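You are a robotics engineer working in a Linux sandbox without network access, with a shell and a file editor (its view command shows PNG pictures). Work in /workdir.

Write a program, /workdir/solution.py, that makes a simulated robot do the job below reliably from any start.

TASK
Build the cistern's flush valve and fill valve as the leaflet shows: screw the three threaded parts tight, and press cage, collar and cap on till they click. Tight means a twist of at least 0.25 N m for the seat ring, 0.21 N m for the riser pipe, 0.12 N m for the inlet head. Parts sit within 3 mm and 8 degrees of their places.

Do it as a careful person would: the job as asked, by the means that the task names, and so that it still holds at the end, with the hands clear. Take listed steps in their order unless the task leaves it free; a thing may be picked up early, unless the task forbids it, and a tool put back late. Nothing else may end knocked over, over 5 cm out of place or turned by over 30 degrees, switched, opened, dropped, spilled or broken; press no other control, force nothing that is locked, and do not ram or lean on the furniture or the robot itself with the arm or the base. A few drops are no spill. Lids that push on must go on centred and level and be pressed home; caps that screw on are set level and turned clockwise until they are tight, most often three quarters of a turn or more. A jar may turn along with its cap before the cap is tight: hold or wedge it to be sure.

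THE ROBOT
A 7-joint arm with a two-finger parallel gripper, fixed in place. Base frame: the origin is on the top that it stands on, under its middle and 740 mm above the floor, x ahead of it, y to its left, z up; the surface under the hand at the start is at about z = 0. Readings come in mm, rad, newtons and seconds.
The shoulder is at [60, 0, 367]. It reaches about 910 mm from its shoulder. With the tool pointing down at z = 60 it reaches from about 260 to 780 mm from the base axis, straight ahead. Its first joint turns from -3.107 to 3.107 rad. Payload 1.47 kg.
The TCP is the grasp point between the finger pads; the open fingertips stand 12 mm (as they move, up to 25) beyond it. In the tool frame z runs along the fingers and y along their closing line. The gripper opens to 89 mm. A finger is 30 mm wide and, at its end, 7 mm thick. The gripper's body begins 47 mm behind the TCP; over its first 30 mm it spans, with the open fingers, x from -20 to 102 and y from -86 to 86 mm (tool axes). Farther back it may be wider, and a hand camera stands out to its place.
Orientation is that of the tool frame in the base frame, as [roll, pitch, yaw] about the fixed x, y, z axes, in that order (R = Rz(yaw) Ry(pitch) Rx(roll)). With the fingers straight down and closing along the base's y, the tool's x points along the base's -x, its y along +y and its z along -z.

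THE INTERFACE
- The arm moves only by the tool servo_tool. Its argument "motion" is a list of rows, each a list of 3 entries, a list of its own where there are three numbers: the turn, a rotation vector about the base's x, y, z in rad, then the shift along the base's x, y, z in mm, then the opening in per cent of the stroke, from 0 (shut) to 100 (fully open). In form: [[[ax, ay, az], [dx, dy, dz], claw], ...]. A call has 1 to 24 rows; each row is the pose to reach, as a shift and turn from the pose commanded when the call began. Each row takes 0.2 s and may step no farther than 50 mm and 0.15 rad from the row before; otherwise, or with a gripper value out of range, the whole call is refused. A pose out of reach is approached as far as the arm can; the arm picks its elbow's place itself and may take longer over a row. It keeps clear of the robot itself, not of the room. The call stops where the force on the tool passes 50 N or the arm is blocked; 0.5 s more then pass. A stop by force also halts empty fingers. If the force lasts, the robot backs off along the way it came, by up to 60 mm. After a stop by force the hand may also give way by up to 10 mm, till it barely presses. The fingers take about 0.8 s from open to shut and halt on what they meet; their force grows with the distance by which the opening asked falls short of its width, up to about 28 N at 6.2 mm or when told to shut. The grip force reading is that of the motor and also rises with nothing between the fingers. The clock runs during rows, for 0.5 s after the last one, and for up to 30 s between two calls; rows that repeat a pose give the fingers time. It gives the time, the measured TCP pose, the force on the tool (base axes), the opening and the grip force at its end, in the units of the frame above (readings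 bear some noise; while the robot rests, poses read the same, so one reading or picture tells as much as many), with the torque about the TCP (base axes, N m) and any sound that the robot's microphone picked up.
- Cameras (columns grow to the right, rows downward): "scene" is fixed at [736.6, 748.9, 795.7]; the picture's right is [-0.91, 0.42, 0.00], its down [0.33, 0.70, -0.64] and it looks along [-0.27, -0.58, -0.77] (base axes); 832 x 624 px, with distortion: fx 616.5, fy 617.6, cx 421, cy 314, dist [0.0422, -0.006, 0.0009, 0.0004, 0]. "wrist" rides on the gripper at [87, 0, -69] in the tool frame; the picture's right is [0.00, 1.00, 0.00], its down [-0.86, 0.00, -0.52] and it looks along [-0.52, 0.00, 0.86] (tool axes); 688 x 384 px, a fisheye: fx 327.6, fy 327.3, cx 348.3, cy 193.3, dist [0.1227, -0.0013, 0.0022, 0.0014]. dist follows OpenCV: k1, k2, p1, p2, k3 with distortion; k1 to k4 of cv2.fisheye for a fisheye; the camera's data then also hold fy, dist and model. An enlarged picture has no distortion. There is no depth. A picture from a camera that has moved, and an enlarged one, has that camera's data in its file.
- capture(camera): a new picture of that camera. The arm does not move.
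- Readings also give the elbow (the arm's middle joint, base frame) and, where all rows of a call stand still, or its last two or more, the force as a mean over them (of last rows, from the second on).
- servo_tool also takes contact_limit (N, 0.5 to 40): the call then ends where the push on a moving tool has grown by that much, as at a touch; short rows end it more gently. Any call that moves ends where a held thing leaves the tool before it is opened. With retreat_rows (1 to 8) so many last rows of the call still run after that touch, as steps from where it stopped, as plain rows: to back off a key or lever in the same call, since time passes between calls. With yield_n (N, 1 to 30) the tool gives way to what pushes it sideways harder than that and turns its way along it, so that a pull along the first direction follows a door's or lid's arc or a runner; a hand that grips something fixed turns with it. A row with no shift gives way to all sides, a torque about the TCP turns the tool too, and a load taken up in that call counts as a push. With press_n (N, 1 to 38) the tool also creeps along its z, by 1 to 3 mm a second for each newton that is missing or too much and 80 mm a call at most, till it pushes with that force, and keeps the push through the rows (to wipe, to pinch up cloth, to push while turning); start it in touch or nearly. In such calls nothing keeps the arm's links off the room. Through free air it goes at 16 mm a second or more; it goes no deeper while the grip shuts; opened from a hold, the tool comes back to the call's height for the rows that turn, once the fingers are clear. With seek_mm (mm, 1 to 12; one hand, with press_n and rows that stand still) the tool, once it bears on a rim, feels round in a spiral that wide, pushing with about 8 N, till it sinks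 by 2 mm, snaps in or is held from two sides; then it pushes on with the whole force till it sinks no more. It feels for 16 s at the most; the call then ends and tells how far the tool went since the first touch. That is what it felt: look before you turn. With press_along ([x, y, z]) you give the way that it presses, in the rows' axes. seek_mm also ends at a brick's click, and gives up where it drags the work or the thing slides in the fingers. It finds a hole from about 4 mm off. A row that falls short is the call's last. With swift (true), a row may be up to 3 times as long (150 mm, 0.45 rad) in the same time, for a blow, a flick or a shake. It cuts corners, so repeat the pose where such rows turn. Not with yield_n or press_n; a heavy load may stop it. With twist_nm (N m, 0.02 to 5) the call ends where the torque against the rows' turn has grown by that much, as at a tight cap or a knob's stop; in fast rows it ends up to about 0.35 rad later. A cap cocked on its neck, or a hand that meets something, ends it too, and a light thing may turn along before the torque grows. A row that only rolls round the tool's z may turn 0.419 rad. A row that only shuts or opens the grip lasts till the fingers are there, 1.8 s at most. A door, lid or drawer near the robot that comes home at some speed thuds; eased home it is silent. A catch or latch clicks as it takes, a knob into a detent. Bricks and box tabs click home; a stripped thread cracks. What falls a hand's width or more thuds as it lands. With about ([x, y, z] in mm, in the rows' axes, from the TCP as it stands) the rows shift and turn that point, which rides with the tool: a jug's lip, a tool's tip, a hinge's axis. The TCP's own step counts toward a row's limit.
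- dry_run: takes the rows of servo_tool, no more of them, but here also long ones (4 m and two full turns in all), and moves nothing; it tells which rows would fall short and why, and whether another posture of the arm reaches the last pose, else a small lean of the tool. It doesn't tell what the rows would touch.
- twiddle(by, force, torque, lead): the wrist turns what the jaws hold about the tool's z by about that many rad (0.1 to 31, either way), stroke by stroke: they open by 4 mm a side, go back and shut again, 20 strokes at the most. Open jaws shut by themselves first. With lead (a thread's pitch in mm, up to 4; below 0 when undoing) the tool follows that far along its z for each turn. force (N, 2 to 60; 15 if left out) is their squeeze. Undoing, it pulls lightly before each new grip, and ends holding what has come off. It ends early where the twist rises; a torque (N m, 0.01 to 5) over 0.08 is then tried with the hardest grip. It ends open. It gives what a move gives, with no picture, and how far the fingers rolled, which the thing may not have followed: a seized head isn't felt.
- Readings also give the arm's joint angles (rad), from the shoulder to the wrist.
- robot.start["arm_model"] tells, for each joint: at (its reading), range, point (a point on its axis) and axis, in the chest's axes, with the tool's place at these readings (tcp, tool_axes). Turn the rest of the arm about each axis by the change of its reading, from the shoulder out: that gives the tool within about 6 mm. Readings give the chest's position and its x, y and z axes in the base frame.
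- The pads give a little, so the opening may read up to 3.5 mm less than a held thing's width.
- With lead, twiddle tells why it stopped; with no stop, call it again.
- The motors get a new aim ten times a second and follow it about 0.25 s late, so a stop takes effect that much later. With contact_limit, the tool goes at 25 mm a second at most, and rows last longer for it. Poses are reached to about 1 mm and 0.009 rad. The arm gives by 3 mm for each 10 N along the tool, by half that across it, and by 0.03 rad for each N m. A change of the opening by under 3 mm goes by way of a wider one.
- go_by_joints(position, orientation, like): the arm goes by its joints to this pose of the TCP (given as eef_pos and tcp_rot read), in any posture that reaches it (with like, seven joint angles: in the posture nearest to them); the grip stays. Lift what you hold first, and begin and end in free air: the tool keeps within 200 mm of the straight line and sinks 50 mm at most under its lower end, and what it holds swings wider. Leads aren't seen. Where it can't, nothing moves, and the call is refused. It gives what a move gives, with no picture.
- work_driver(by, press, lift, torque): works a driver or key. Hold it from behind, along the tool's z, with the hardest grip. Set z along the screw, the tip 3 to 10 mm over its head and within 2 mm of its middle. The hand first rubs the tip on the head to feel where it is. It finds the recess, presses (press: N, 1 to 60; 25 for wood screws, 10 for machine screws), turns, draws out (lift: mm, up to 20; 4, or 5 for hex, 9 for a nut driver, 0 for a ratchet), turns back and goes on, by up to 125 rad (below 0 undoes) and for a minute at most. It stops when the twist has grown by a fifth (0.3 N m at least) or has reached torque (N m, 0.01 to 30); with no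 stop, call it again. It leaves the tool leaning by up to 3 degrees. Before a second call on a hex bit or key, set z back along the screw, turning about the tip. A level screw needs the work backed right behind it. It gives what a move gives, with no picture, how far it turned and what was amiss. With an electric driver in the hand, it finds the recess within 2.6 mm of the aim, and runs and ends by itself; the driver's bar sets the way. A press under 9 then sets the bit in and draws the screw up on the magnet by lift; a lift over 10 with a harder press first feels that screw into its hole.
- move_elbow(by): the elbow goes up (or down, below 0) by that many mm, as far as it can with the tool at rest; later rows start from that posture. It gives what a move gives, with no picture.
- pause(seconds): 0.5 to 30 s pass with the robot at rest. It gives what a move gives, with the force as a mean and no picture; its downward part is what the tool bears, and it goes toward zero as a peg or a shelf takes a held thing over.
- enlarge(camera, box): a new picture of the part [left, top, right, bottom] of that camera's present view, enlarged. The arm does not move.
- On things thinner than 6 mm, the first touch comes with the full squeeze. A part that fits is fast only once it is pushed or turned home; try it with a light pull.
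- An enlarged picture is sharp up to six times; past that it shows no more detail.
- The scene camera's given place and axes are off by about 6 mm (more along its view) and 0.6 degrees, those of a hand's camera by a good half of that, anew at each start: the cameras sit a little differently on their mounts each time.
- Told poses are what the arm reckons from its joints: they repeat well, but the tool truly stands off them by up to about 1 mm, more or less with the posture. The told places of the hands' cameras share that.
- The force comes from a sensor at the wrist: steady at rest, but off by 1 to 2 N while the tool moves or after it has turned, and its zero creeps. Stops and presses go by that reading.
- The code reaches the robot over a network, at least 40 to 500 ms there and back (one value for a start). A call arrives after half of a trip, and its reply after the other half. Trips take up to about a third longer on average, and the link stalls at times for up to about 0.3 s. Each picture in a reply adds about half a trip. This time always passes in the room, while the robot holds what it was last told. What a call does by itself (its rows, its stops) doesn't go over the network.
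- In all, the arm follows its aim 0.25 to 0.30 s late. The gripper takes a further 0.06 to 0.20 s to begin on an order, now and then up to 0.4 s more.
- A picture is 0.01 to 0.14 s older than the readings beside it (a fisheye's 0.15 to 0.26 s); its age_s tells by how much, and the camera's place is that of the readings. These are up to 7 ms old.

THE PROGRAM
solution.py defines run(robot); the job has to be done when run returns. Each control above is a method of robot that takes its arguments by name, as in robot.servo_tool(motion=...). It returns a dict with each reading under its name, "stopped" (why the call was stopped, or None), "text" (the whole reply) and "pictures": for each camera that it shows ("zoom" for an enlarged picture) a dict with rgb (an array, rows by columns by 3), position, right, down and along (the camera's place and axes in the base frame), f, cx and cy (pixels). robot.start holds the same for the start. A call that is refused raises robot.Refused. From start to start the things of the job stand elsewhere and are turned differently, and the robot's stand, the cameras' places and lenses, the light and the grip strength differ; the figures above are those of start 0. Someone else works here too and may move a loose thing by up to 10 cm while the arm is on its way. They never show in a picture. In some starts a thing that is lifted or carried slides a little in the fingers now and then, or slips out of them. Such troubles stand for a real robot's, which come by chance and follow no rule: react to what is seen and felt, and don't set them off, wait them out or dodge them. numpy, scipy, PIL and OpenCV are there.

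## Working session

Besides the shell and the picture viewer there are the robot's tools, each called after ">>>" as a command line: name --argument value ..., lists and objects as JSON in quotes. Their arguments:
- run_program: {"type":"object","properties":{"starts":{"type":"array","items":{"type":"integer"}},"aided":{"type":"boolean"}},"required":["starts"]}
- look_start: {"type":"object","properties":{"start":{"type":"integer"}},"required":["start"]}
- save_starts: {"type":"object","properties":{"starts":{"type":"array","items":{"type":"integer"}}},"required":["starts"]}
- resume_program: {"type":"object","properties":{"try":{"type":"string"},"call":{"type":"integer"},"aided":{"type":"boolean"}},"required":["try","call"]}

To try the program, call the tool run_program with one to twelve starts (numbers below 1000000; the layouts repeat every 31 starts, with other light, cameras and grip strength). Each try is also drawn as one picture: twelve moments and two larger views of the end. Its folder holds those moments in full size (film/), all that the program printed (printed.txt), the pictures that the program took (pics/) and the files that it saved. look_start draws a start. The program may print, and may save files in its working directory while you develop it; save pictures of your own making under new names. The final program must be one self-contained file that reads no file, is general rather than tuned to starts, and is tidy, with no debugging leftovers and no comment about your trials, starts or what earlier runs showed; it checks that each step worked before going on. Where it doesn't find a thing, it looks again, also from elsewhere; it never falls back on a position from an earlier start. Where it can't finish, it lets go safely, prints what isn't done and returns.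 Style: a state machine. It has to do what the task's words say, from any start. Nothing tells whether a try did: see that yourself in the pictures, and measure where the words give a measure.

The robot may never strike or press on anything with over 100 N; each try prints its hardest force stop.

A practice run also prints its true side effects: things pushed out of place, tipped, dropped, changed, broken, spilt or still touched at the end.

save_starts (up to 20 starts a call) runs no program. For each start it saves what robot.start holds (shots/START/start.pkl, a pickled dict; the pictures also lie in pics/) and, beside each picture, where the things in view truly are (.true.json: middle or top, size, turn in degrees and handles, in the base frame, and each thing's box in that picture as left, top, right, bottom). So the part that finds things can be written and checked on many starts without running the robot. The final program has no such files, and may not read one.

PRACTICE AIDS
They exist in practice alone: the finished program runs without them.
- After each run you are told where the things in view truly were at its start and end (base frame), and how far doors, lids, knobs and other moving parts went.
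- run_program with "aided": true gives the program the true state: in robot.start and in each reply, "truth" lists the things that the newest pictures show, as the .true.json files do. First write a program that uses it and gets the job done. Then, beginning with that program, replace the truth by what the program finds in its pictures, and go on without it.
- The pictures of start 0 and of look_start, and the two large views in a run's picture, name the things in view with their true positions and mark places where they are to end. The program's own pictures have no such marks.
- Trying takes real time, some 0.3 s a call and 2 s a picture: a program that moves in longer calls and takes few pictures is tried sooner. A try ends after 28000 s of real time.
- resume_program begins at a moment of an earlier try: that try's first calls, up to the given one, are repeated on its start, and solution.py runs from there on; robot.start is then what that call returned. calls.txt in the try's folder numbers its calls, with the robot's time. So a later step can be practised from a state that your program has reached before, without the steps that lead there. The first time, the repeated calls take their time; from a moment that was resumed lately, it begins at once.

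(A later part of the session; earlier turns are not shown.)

View /tmp/m.png

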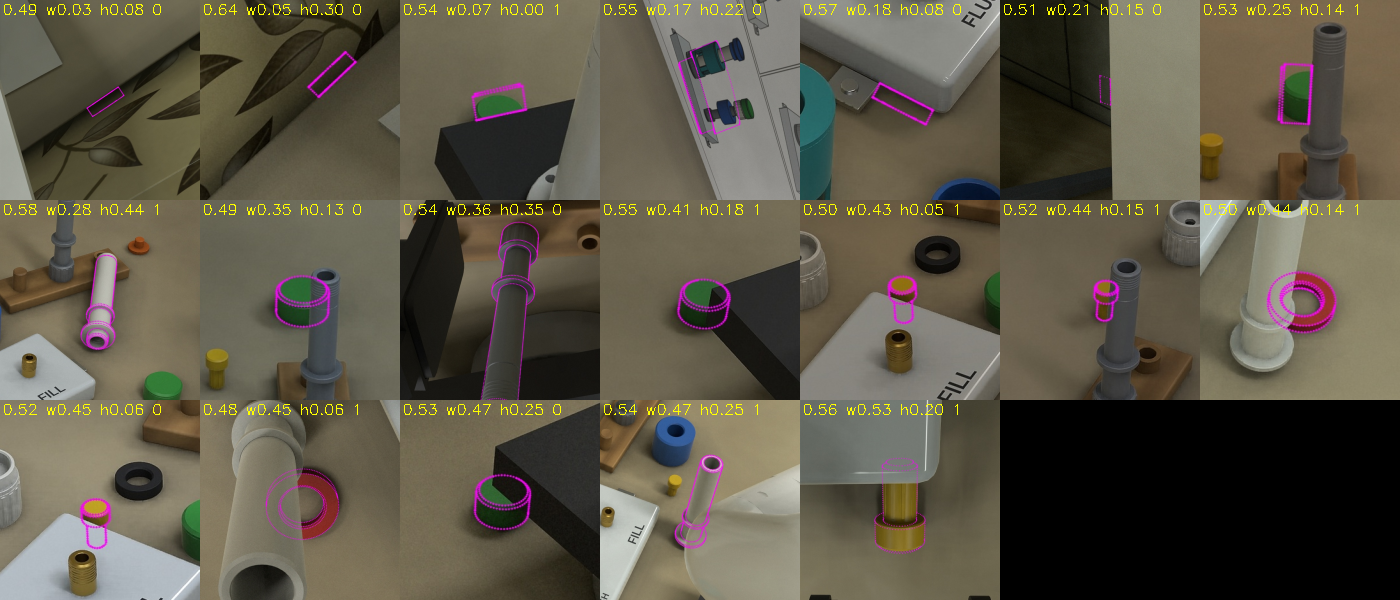

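```bash
cd /workdir; wc -l src/*.py; ls dev
```

```text
    65 src/00_head.py
   202 src/10_parts.py
   272 src/20_vision.py
    26 src/25_panels.py
   270 src/30_arm.py
    92 src/40_room.py
    65 src/50_eyes.py
    41 src/60_steps.py
   184 src/65_grips.py
   134 src/70_bench.py
   317 src/75_lookout.py
   515 src/80_job.py
  2183 total
core0.py
devnote.py
e1.py
e2.py
e3.py
e4.py
e5.py
e6.py
e7.py
e8.py
e9.py
ed.py
fix30.npy
h1.py
hdrop.py
hfar.py
hj.py
hj2.py
hstop.py
hyaw.py
hyaw2.py
hyaw3.py
hyaw4.py
ident.pkl
ident2.pkl
kin.py
lg.py
lib.py
lows.py
m1.py
m2.py
m3.py
m4.py
m5.py
m6.py
maps.pkl
meas.py
mkident.py
mkresume.py
mont.py
resume.py
smoke.py
src_old1
src_old2
src_old3
src_old4
stats.py
t1.py
t10.py
t11.py
t12.py
t14.py
t2.py
t3.py
t4.py
t5.py
t6.py
t7.py
t8.py
t9.py
t_scan.py
tight.py
```

```bash
cd /workdir; cat src/75_lookout.py; grep -n "weakest" -B45 -A10 src/20_vision.py
```

```text
GOOD_FIT = 0.47
SURE_FIT = 0.6
ALL_AXES = np.array([z * UP + np.sqrt(1 - z * z) * heading(2.4 * k) for k, z in enumerate(np.linspace(-0.993, 0.993, 150))])
LEAFLET_SLOPE = turn([np.radians(62), 0.0, 0.0])
SEARCH_PLACES = ((250, 0), (0, -120), (-300, 0), (450, -150), (0, 120), (-550, -150), (250, -300), (-250, -350),
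                 (400, 200), (-400, 200))


def is_vivid(shape):
    """Whether the shape's colour can be told in an enlarged picture, which is exposed on its own."""
    return shape.colour not in ("white", "grey")


def by_quality(thing):
    return thing.quality


class Lookout:
    """Finds and measures the things, and tells the bench their places."""

    def __init__(self, bench):
        self.bench, self.arm, self.cameras = bench, bench.arm, Cameras(bench.arm)
        self.sightings, self.mistakes = [], []

    # The base, the leaflet and the cameras

    def spot_base(self, camera):
        """Looks for the pale base with its two stubs; tells whether it was seen."""
        view, known = self.cameras.wide(camera), self.bench.base
        centres = at_height(known.middle, 0) + level_grid(84, 14) if known else at_height(SHOULDER, 0) + level_grid(700, 14)
        centres = centres[view.shows(view.project(centres))]
        if not len(centres):
            return False
        view.balance = view.table_balance(centres.mean(0) if known else view.meet(view.centre, 0))
        inside = np.vstack([border(106, 44, FLOOR_Z), border(85, 25, FLOOR_Z)])
        score, middle, yaw = find_panel(view, "white", inside, border(135, 75, 20), centres, np.arange(18) * np.pi / 18)
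        ways = [[home_in(view, Thing.standing(shape, middle + way * offset * heading(yaw), FLOOR_Z), 20)
                 for shape, offset in STUB_OFFSETS.items()] for way in (1, -1)]
        stubs = max(ways, key=lambda pair: pair[0].quality + pair[1].quality)
        note("base", camera, score, [[s.quality for s in w] for w in ways])
        if score < 0.55 or min(stub.quality for stub in stubs) < 0.12:
            return False
        self.cameras.balances[camera] = view.balance
        self.bench.place_base(stubs)
        return True

    def spot_leaflet(self):
        def on_sheet(points):
            return points @ LEAFLET_SLOPE.T + 132 * UP

        base = self.bench.base
        _, middle, yaw = find_panel(
            self.cameras.present("scene"), "white", on_sheet(np.vstack([border(203, 141), border(170, 110)])),
            on_sheet(border(218, 156)), at_height(base.middle + 300 * base.axes[:, 1], 0) + level_grid(200, 14),
            bearing(base.axes[:, 0]) + np.arange(-6, 7) / 10)
        note("leaflet", _, middle + 27 * heading(yaw + np.pi / 2), np.degrees(yaw))
        self.bench.leaflet = [Block(middle + 132 * UP, turn(yaw * UP) @ LEAFLET_SLOPE, (216, 158, 10)),
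                              Block(middle + 125 * UP + 80 * heading(yaw + np.pi / 2), turn(yaw * UP), (216, 50, 125))]

    def spot_peg_block(self, camera, riser):
        """The riser stands on the middle one of the block's three pegs."""
        foot, known = at_height(riser.middle, 0), self.bench.peg_block
        if known and level_distance(known[0].middle, foot) < 20:
            yaw = bearing(known[0].axes[:, 0])
        else:
            yaw = find_panel(self.cameras.present(camera), "wood", border(76, 18, PEG_BLOCK_Z), border(100, 42, 7),
                             foot[None], np.arange(36) * np.pi / 36)[2]
            note("peg block", foot, np.degrees(yaw))
        self.bench.peg_block = [Block(foot + 7 * UP, turn(yaw * UP), (87, 28, 7))] + [
            Block(foot + 20 * UP + side * 58 * heading(yaw), turn(yaw * UP), (half, half, 20))
            for side, half in ((-1, 13), (0, 7), (1, 13))]

    def sight_stubs(self, camera):
        sightings = []
        for index, stub in enumerate(self.bench.stubs):
            view = self.cameras.close_up(camera, stub, 14)
            if view:
                screens = self.arm.fingers()
                seen = fit(view, home_in(view, stub, 14, screens, False), 4.0, 0.004, screens)
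                note("stub", camera, stub.shape.name, seen.top, seen.quality, view=view, things=[seen])
                if seen.quality > GOOD_FIT:
                    sightings.append((view, index, view.project(seen.middle), np.linalg.norm(seen.middle - view.eye)))
        return sightings

    def calibrate_from(self, point, roll, height, aside):
        """One more look at the stubs, which betters both their places and the hand camera's mount."""
        bench = self.bench
        bench.travel(bench.outlook(point, height, roll + np.radians([0, -15, 15, -30, 30]), aside))
        if self.sightings or self.spot_base("wrist"):
            self.sightings += self.sight_stubs("wrist")
        if self.sightings:
            bench.place_base(self.cameras.calibrate("wrist", self.sightings, bench.stubs, 20.0))

    def calibrate_from_high(self):
        bench, side = self.bench, np.copysign(1, self.arm.roll)
        self.spot_leaflet()
        from_scene = self.sight_stubs("scene")
        self.sightings = []
        for roll, height, aside in ((2.0, 340, 70), (0.0, 205, 20), (-2.0, 205, 0)):
            self.calibrate_from(bench.base.middle, side * roll, height, aside)
        if min(sum(sighting[1] == index for sighting in self.sightings) for index in (0, 1)) < 2:
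            raise Setback("the stubs of the base were not seen well enough")
        self.stand_back()
        if len(from_scene) < 2:
            from_scene = self.sight_stubs_anew_from_scene() or from_scene
        self.cameras.calibrate("scene", from_scene, bench.stubs, 0.01)
        self.spot_leaflet()

    def sight_stubs_anew_from_scene(self):
        stubs = self.bench.stubs
        sightings = self.sight_stubs("scene") if self.spot_base("scene") else []
        self.bench.place_base(stubs)
        return sightings

    def calibrate_from_near(self):
        side = np.copysign(1, self.arm.roll)
        for stub, roll in zip(self.bench.stubs, (1.3, -1.3)):
            self.calibrate_from(stub.middle, side * roll, 105, 0)

    def stand_back(self):
        """Takes the hand high up, to where it hides least of the work from the scene camera."""
        scene, base, roll = self.cameras.present("scene"), self.bench.base, np.clip(self.arm.roll, -1.5, 1.5)
        work = scene.project(base.middle + np.outer(np.arange(-600, 601, 100), base.axes[:, 0]))
        poses = [Pose.from_polar([280, bearing(base.middle - SHOULDER) + swing, 430, roll, 0, 0])
                 for swing in (0, -0.4, 0.4, -0.8)]
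        self.bench.travel(max(poses, key=lambda pose: min(
            np.linalg.norm(work - scene.project(pose.position), axis=1).min(), 170)))

    # The loose parts

    def fit_on_floors(self, view, rough, axes):
        """The best fit of a loose part near a rough place, with its axis near one of these."""
        shape, screens = rough.shape, self.arm.fingers()
        best = Thing(shape, rough.middle, rough.axis)
        for floor in self.bench.floors_near(rough):
            guesses = [Thing(shape, view.meet(view.project(rough.middle), floor + shape.depth_below_middle(axis)), axis)
                       for axis in axes]
            for guess in sorted((home_in(view, g, 20, screens, is_vivid(shape)) for g in guesses), key=by_quality)[-2:]:
                if abs(guess.axis[2]) == 1:
                    seen = fit(view, guess, (3.0, 3.0, 0.5), 0.002, screens)
                    seen.middle, seen.axis = at_height(seen.middle, guess.middle[2]), guess.axis
                else:
                    seen = fit(view, guess, 3.0, 0.08, screens)
                best = max(best, seen, key=by_quality)
        return best.moved(max(-best.lowest, 0) * UP)

    def measure(self, view, rough):
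        """The best fit of a part that stands, or lies about as the rough one does, either way round."""
        shape = rough.shape
        if abs(rough.axis[2]) > np.cos(UPRIGHT):
            return self.fit_on_floors(view, rough, [UP] if shape.reversible else [UP, -UP])
        ends = [rough.axis] if shape.reversible else [rough.axis, rough.axis * [-1, -1, 1]]
        return self.fit_on_floors(view, rough, [UP] + [turn(k * UP * 3 / max(shape.height, 25)) @ end
                                                       for end in ends for k in range(-2, 3)])

    def measure_askew(self, view, rough):
        """The best fit of a part that may lean on something, with its axis in any direction."""
        def posed(near, axis, reach):
            return home_in(view, Thing(near.shape, near.middle, axis), reach, self.arm.fingers(), is_vivid(near.shape))

        axes = ALL_AXES[ALL_AXES[:, 2] > (-0.1 if rough.shape.reversible else -1)]
        guesses = sorted((posed(rough, axis, 20) for axis in (rough.axis, *axes)), key=by_quality)[-8:]
        for step in (0.14, 0.1, 0.07, 0.035):
            guesses = [max(guess, *(posed(guess, frame_about(guess.axis) @ unit(UP + step * heading(k)), 4) for k in range(6)),
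                           key=by_quality) for guess in guesses]
        return max((self.fit_on_floors(view, guess, [guess.axis]) for guess in sorted(guesses, key=by_quality)[-5:]),
                   key=by_quality)

    def identify(self, camera, rough):
        """Looks closely at a likely place, and notes the part of that colour which fits it best."""
        bench, view = self.bench, self.cameras.close_up(camera, rough, 16)
        if not view:
            return
        alike = [s for s in (*bench.loose, *bench.missing)
                 if s.colour == rough.shape.colour and abs(np.log(s.size / rough.shape.size)) < 0.5]
        fits = [self.measure(view, Thing(shape, rough.middle, rough.axis)) for shape in alike]
        best = max(fits, key=by_quality)
        if best.quality < SURE_FIT and rough.quality > 0.3 and camera == "wrist":
            askew = self.measure_askew(view, rough)
            note("askew", askew.quality, askew.middle, askew.axis, askew.lowest)
            best = askew if askew.quality > max(best.quality, GOOD_FIT) + 0.06 else best
        note("identify", camera, rough.shape.name, rough.quality, [(t.shape.name, t.quality) for t in fits], best.middle, best.axis, view=view, things=[best])
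        rivals = [thing.quality for thing in bench.loose.values() if thing.shape is best.shape]
        rivals += [min(thing.quality, SURE_FIT) + 0.08 for thing in self.mistakes
                   if thing.shape is best.shape and level_distance(thing.middle, best.middle) < 15]
        if best.quality > max([GOOD_FIT, *rivals]):
            bench.loose[best.shape] = best
            if best.shape is RISER and best.lean < UPRIGHT and best.lowest > PEG_BLOCK_Z / 2:
                self.spot_peg_block(camera, best)

    def look_for(self, camera, view, shape, axes, floor, near=None):
        """Searches a view for one part, anywhere on the table or where it may have been moved from near."""
        bench, before = self.bench, self.bench.loose.get(shape)

        def admit(point):
            return (bench.table.distance(point) < 30 and bench.wall.distance(point) > 15
                    and ROBOT_BODY[0].distance(at_height(point, 85)) > -16
                    and (near is None or level_distance(point, near) < MEDDLING + 50)
                    and not bench.leaflet[0].hides(point[None] + 45 * UP, view.eye)[0])

        def covers(other, pixel):
            spine = view.project(np.linspace(other.foot, other.top, 9))
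            return np.linalg.norm(spine - pixel, axis=1).min() < 0.5 * other.shape.radius * view.scale(other.middle)

        others = [t for t in (*bench.loose.values(), *bench.mounted.values())
                  if t.shape is not shape and t.shape.colour == shape.colour]
        found = [t for t in scan(view, shape, axes, floor, admit)
                 if t.quality > 0.2 and not any(covers(other, view.project(t.middle)) for other in others)]
        for rough in found[:3]:
            if bench.loose.get(shape) is before:
                self.identify(camera, rough)

    def look_round(self, cameras, wanted):
        """Searches for the missing parts, first standing and then fallen; tells whether the wanted ones are known."""
        views = {}
        for fallen, camera in product((False, True), cameras):
            if camera not in views:
                views[camera] = self.cameras.wide(camera)
            for shape in self.bench.missing:
                floor = PEG_BLOCK_Z if shape is RISER and not fallen else 0.0
                self.look_for(camera, views[camera], shape, fallen_axes(shape) if fallen else [UP], floor)
            if all(shape in self.bench.loose for shape in wanted):
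                return True
        return False

    def search(self, wanted):
        """Looks with both cameras, from one place after another; tells whether the wanted parts were found."""
        bench = self.bench

        def found_from_over(place, height):
            bench.travel(bench.outlook(place, height, aside=height / 3))
            return self.look_round(["wrist", "scene"], wanted)

        self.arm.set_claw(STROKE)
        if any(found_from_over(bench.last_seen[shape], 240) for shape in wanted if shape in bench.last_seen):
            return True
        self.stand_back()
        return self.look_round(["scene"], wanted) or any(
            found_from_over(bench.base.middle + bench.base.axes @ [*place, 0], 330) for place in SEARCH_PLACES)

    def refresh(self, point):
        """Sees whether the loose parts round a point are still where they were."""
        bench, view = self.bench, self.cameras.wide("wrist")
        for known in [t for t in bench.loose.values() if level_distance(t.middle, point) < 2.3 * MEDDLING]:
            seen = home_in(view, known, 12, self.arm.fingers()) if view.shows(view.project(known.middle)) else None
            note("refresh", known.shape.name, seen and (seen.quality, seen.middle - known.middle))
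            if not seen or seen.quality < 0.35:
                known.quality = min(known.quality, SURE_FIT)
                self.look_for("wrist", view, known.shape, [known.axis], known.lowest, known.middle)
            elif unit(view.eye - known.middle)[2] > 0.4:
                known.middle = seen.middle

    def inspect(self, shape):
        """Measures a loose part under the hand, and its neighbours; forgets the part if it has gone."""
        bench = self.bench
        self.refresh(bench.loose[shape].middle)
        known = bench.loose.pop(shape)
        bench.last_seen[shape] = known.middle
        self.identify("wrist", known)
        if shape not in bench.loose:
            self.mistakes.append(known)
            raise Setback(f"the {shape.name} is not where it was")

    # The part in the hand and the parts on the valves

    def likeliest_fit(self, view, expected, others, shift_doubt, lean_doubt, screens, axes=np.eye(3)):
        """Fits a thing from where it is expected, and from those other guesses that suit the picture best."""
        best = fit(view, expected, shift_doubt, lean_doubt, screens, axes)
        if best.quality < 0.8:
            ranked = sorted(others, key=lambda guess: -home_in(view, guess, 1, screens, False).quality)
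            rival = max((fit(view, guess, shift_doubt, lean_doubt, screens, axes) for guess in ranked[:5]), key=by_quality)
            if rival.quality > best.quality + 0.04:
                return rival
        return best

    def measure_held(self):
        """Measures the part in the fingers, where it may have slid or tipped; tells whether it was seen."""
        arm = self.arm
        view = self.cameras.close_up("wrist", arm.pose.to_world(arm.held), 12)
        if not view:
            return False
        pose, pads = arm.pose, (tip_depth(arm.opening) - 8) * UP
        slid = [pose.to_world(arm.held.moved([x, 0, z]).pivoted(turn([0, pitch, 0]), pads))
                for x, z, pitch in product(range(-6, 7, 3), range(-6, 13, 3), (0, -0.06, 0.06, -0.14, 0.14, -0.3, 0.3))]
        seen = pose.to_tool(self.likeliest_fit(view, pose.to_world(arm.held), slid, (2.5, 0.5, 2.5), (0.004, 0.05, 0.004),
                                               arm.fingers(), pose.rotation))
        note("in hand", seen.middle, seen.axis, "moved", seen.middle - arm.held.middle, seen.quality, view=view, things=[pose.to_world(seen)])
        if seen.quality > 0.4:
            arm.held = seen
        return seen.quality > 0.4

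    def measure_guide(self, guide):
        """Where the hand camera sees the top of a mounted thing from here."""
        arm, view = self.arm, self.cameras.close_up("wrist", guide, 6)
        if not view:
            return guide.top
        screens = [*arm.fingers(), arm.pose.to_world(arm.held), *(t for t in self.bench.mounted.values() if t is not guide)]
        seen = fit(view, guide, (1, 1, 0.5), 0.02 if guide.shape is TUBE else 0.004, screens)
        note("guide", seen.top - guide.top, seen.axis, seen.quality, view=view, things=[seen], screens=screens)
        return seen.top if seen.quality > GOOD_FIT else guide.top

    def measure_mounted(self, expected):
        """Looks at a part that has been put on its valve; None if it is not seen there."""
        view = self.cameras.close_up("wrist", expected, 12)
        if not view:
            return None
        step, mounted = STEP_OF[expected.shape], self.bench.mounted
        screens = self.arm.fingers() + [t for t in self.bench.valve(step.stub) if t.shape is not step.part]
        axes = [UP] + [unit(UP + 7 / step.part.height ** 1.5 * heading(k * np.pi / 3)) for k in range(6)]
        stuck = [Thing(step.part, at_height(expected.middle, z + step.part.height / 2), axis)
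                 for z in np.arange(step.rest, mounted[step.guide].top[2] + 6, 3) for axis in axes]
        seen = self.likeliest_fit(view, expected, stuck, (1, 1, 3), 0.04, screens)
        coloured = home_in(view, seen, 1, screens, is_vivid(step.part)).quality
        note("mounted", seen.foot - at_height(mounted[step.stub].middle, step.rest), seen.axis, seen.quality, coloured, view=view, things=[seen], screens=screens)
        return seen if seen.quality > GOOD_FIT and coloured > 0.1 else None


193-    paint = view.paint(shape.colour)
194-    cover = cv2.boxFilter(paint, -1, (cell + 16, cell + 16), normalize=False)
195-    pixels = np.mgrid[cell // 3:view.extent[0]:cell, cell // 3:view.extent[1]:cell].reshape(2, -1).T
196-    found = []
197-    for pixel, point in zip(pixels, view.meet(pixels, shape.radius)):
198-        painted = cover[pixel[1], pixel[0]]
199-        if not admit(point) or not 40 * view.scale(point) ** 2 < painted:
200-            continue
201-        tries = []
202-        for axis in axes:
203-            z = floor + shape.depth_below_middle(axis)
204-            score, shift = slide_template(view, Thing(shape, view.meet(pixel, z), axis), cell // 2 + 2, paint=paint)
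205-            tries.append(Thing(shape, view.meet(pixel + shift, z), axis, score))
206-        for thing in sorted(tries, key=lambda t: -t.quality)[:3]:
207-            if thing.quality > 0.12:
208-                score, shift = slide_template(view, thing, 4, paint=paint)
209-                middle = view.meet(view.project(thing.middle) + shift, thing.middle[2])
210-                found.append(Thing(shape, middle, thing.axis, score))
211-    distinct = []
212-    for thing in sorted(found, key=lambda t: -t.quality):
213-        if admit(thing.middle) and all(level_distance(thing.middle, t.middle) > shape.size / 2 for t in distinct):
214-            distinct.append(thing)
215-    return distinct
216-
217-
218-def home_in(view, thing, reach, screens=(), by_colour=True):
219-    """Shifts a thing on its level, by up to reach mm, to where it suits the picture best."""
220-    small = view.shrunk(min(1.0, max(70 / thing.shape.size, 1.0) / view.scale(thing.middle)))
221-    paint = small.paint(thing.shape.colour) if by_colour else None
222-    score, shift = slide_template(small, thing, int(reach * small.scale(thing.middle)) + 1, screens, paint)
223-    return Thing(thing.shape, small.meet(small.project(thing.middle) + shift, thing.middle[2]), thing.axis, score)
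224-
225-
226-def edge_pairs(view, thing, reach, screens=()):
227-    """The thing's edge points that have a picture edge within reach mm, with that edge and its normal;
228-    and the share of all its edge points that lie right on one. The share is capped where they do so in one
229-    direction only, as they would on a slit or a crease."""
230-    scale = view.scale(thing.middle)
231-    points, pixels, normals = view.outline(thing, max(1.5 / scale, thing.shape.radius / 14), screens)
232-    total, shown = len(points), view.shows(pixels)
233-    points, pixels, normals = points[shown], pixels[shown], normals[shown]
234-    if len(points) < 12:
235-        return points[:0], pixels[:0], normals[:0], 0.0
236-    offsets, found = view.nearest_edges(pixels, normals, max(reach * scale, 1.5))
237-    exact = normals[found & (np.abs(offsets) < max(0.2 * scale, 0.8))]
238:    weakest = eigvalsh(exact.T @ exact + np.eye(2), normals.T @ normals + np.eye(2))[0]
239:    share = min(len(exact) / max(len(points), 0.7 * total), weakest + 0.35)
240-    return points[found], (pixels + offsets[:, None] * normals)[found], normals[found], float(share)
241-
242-
243-def softened(errors):
244-    """Residuals whose squares grow only logarithmically, so that stray edges count for little."""
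245-    return np.sign(errors) * np.sqrt(np.log1p(errors ** 2))
246-
247-
248-def fit(view, start, shift_doubt, lean_doubt, screens=(), axes=np.eye(3)):
249-    """Fits a thing to the picture's edges. The doubts tell how far it may be from the start along and
```

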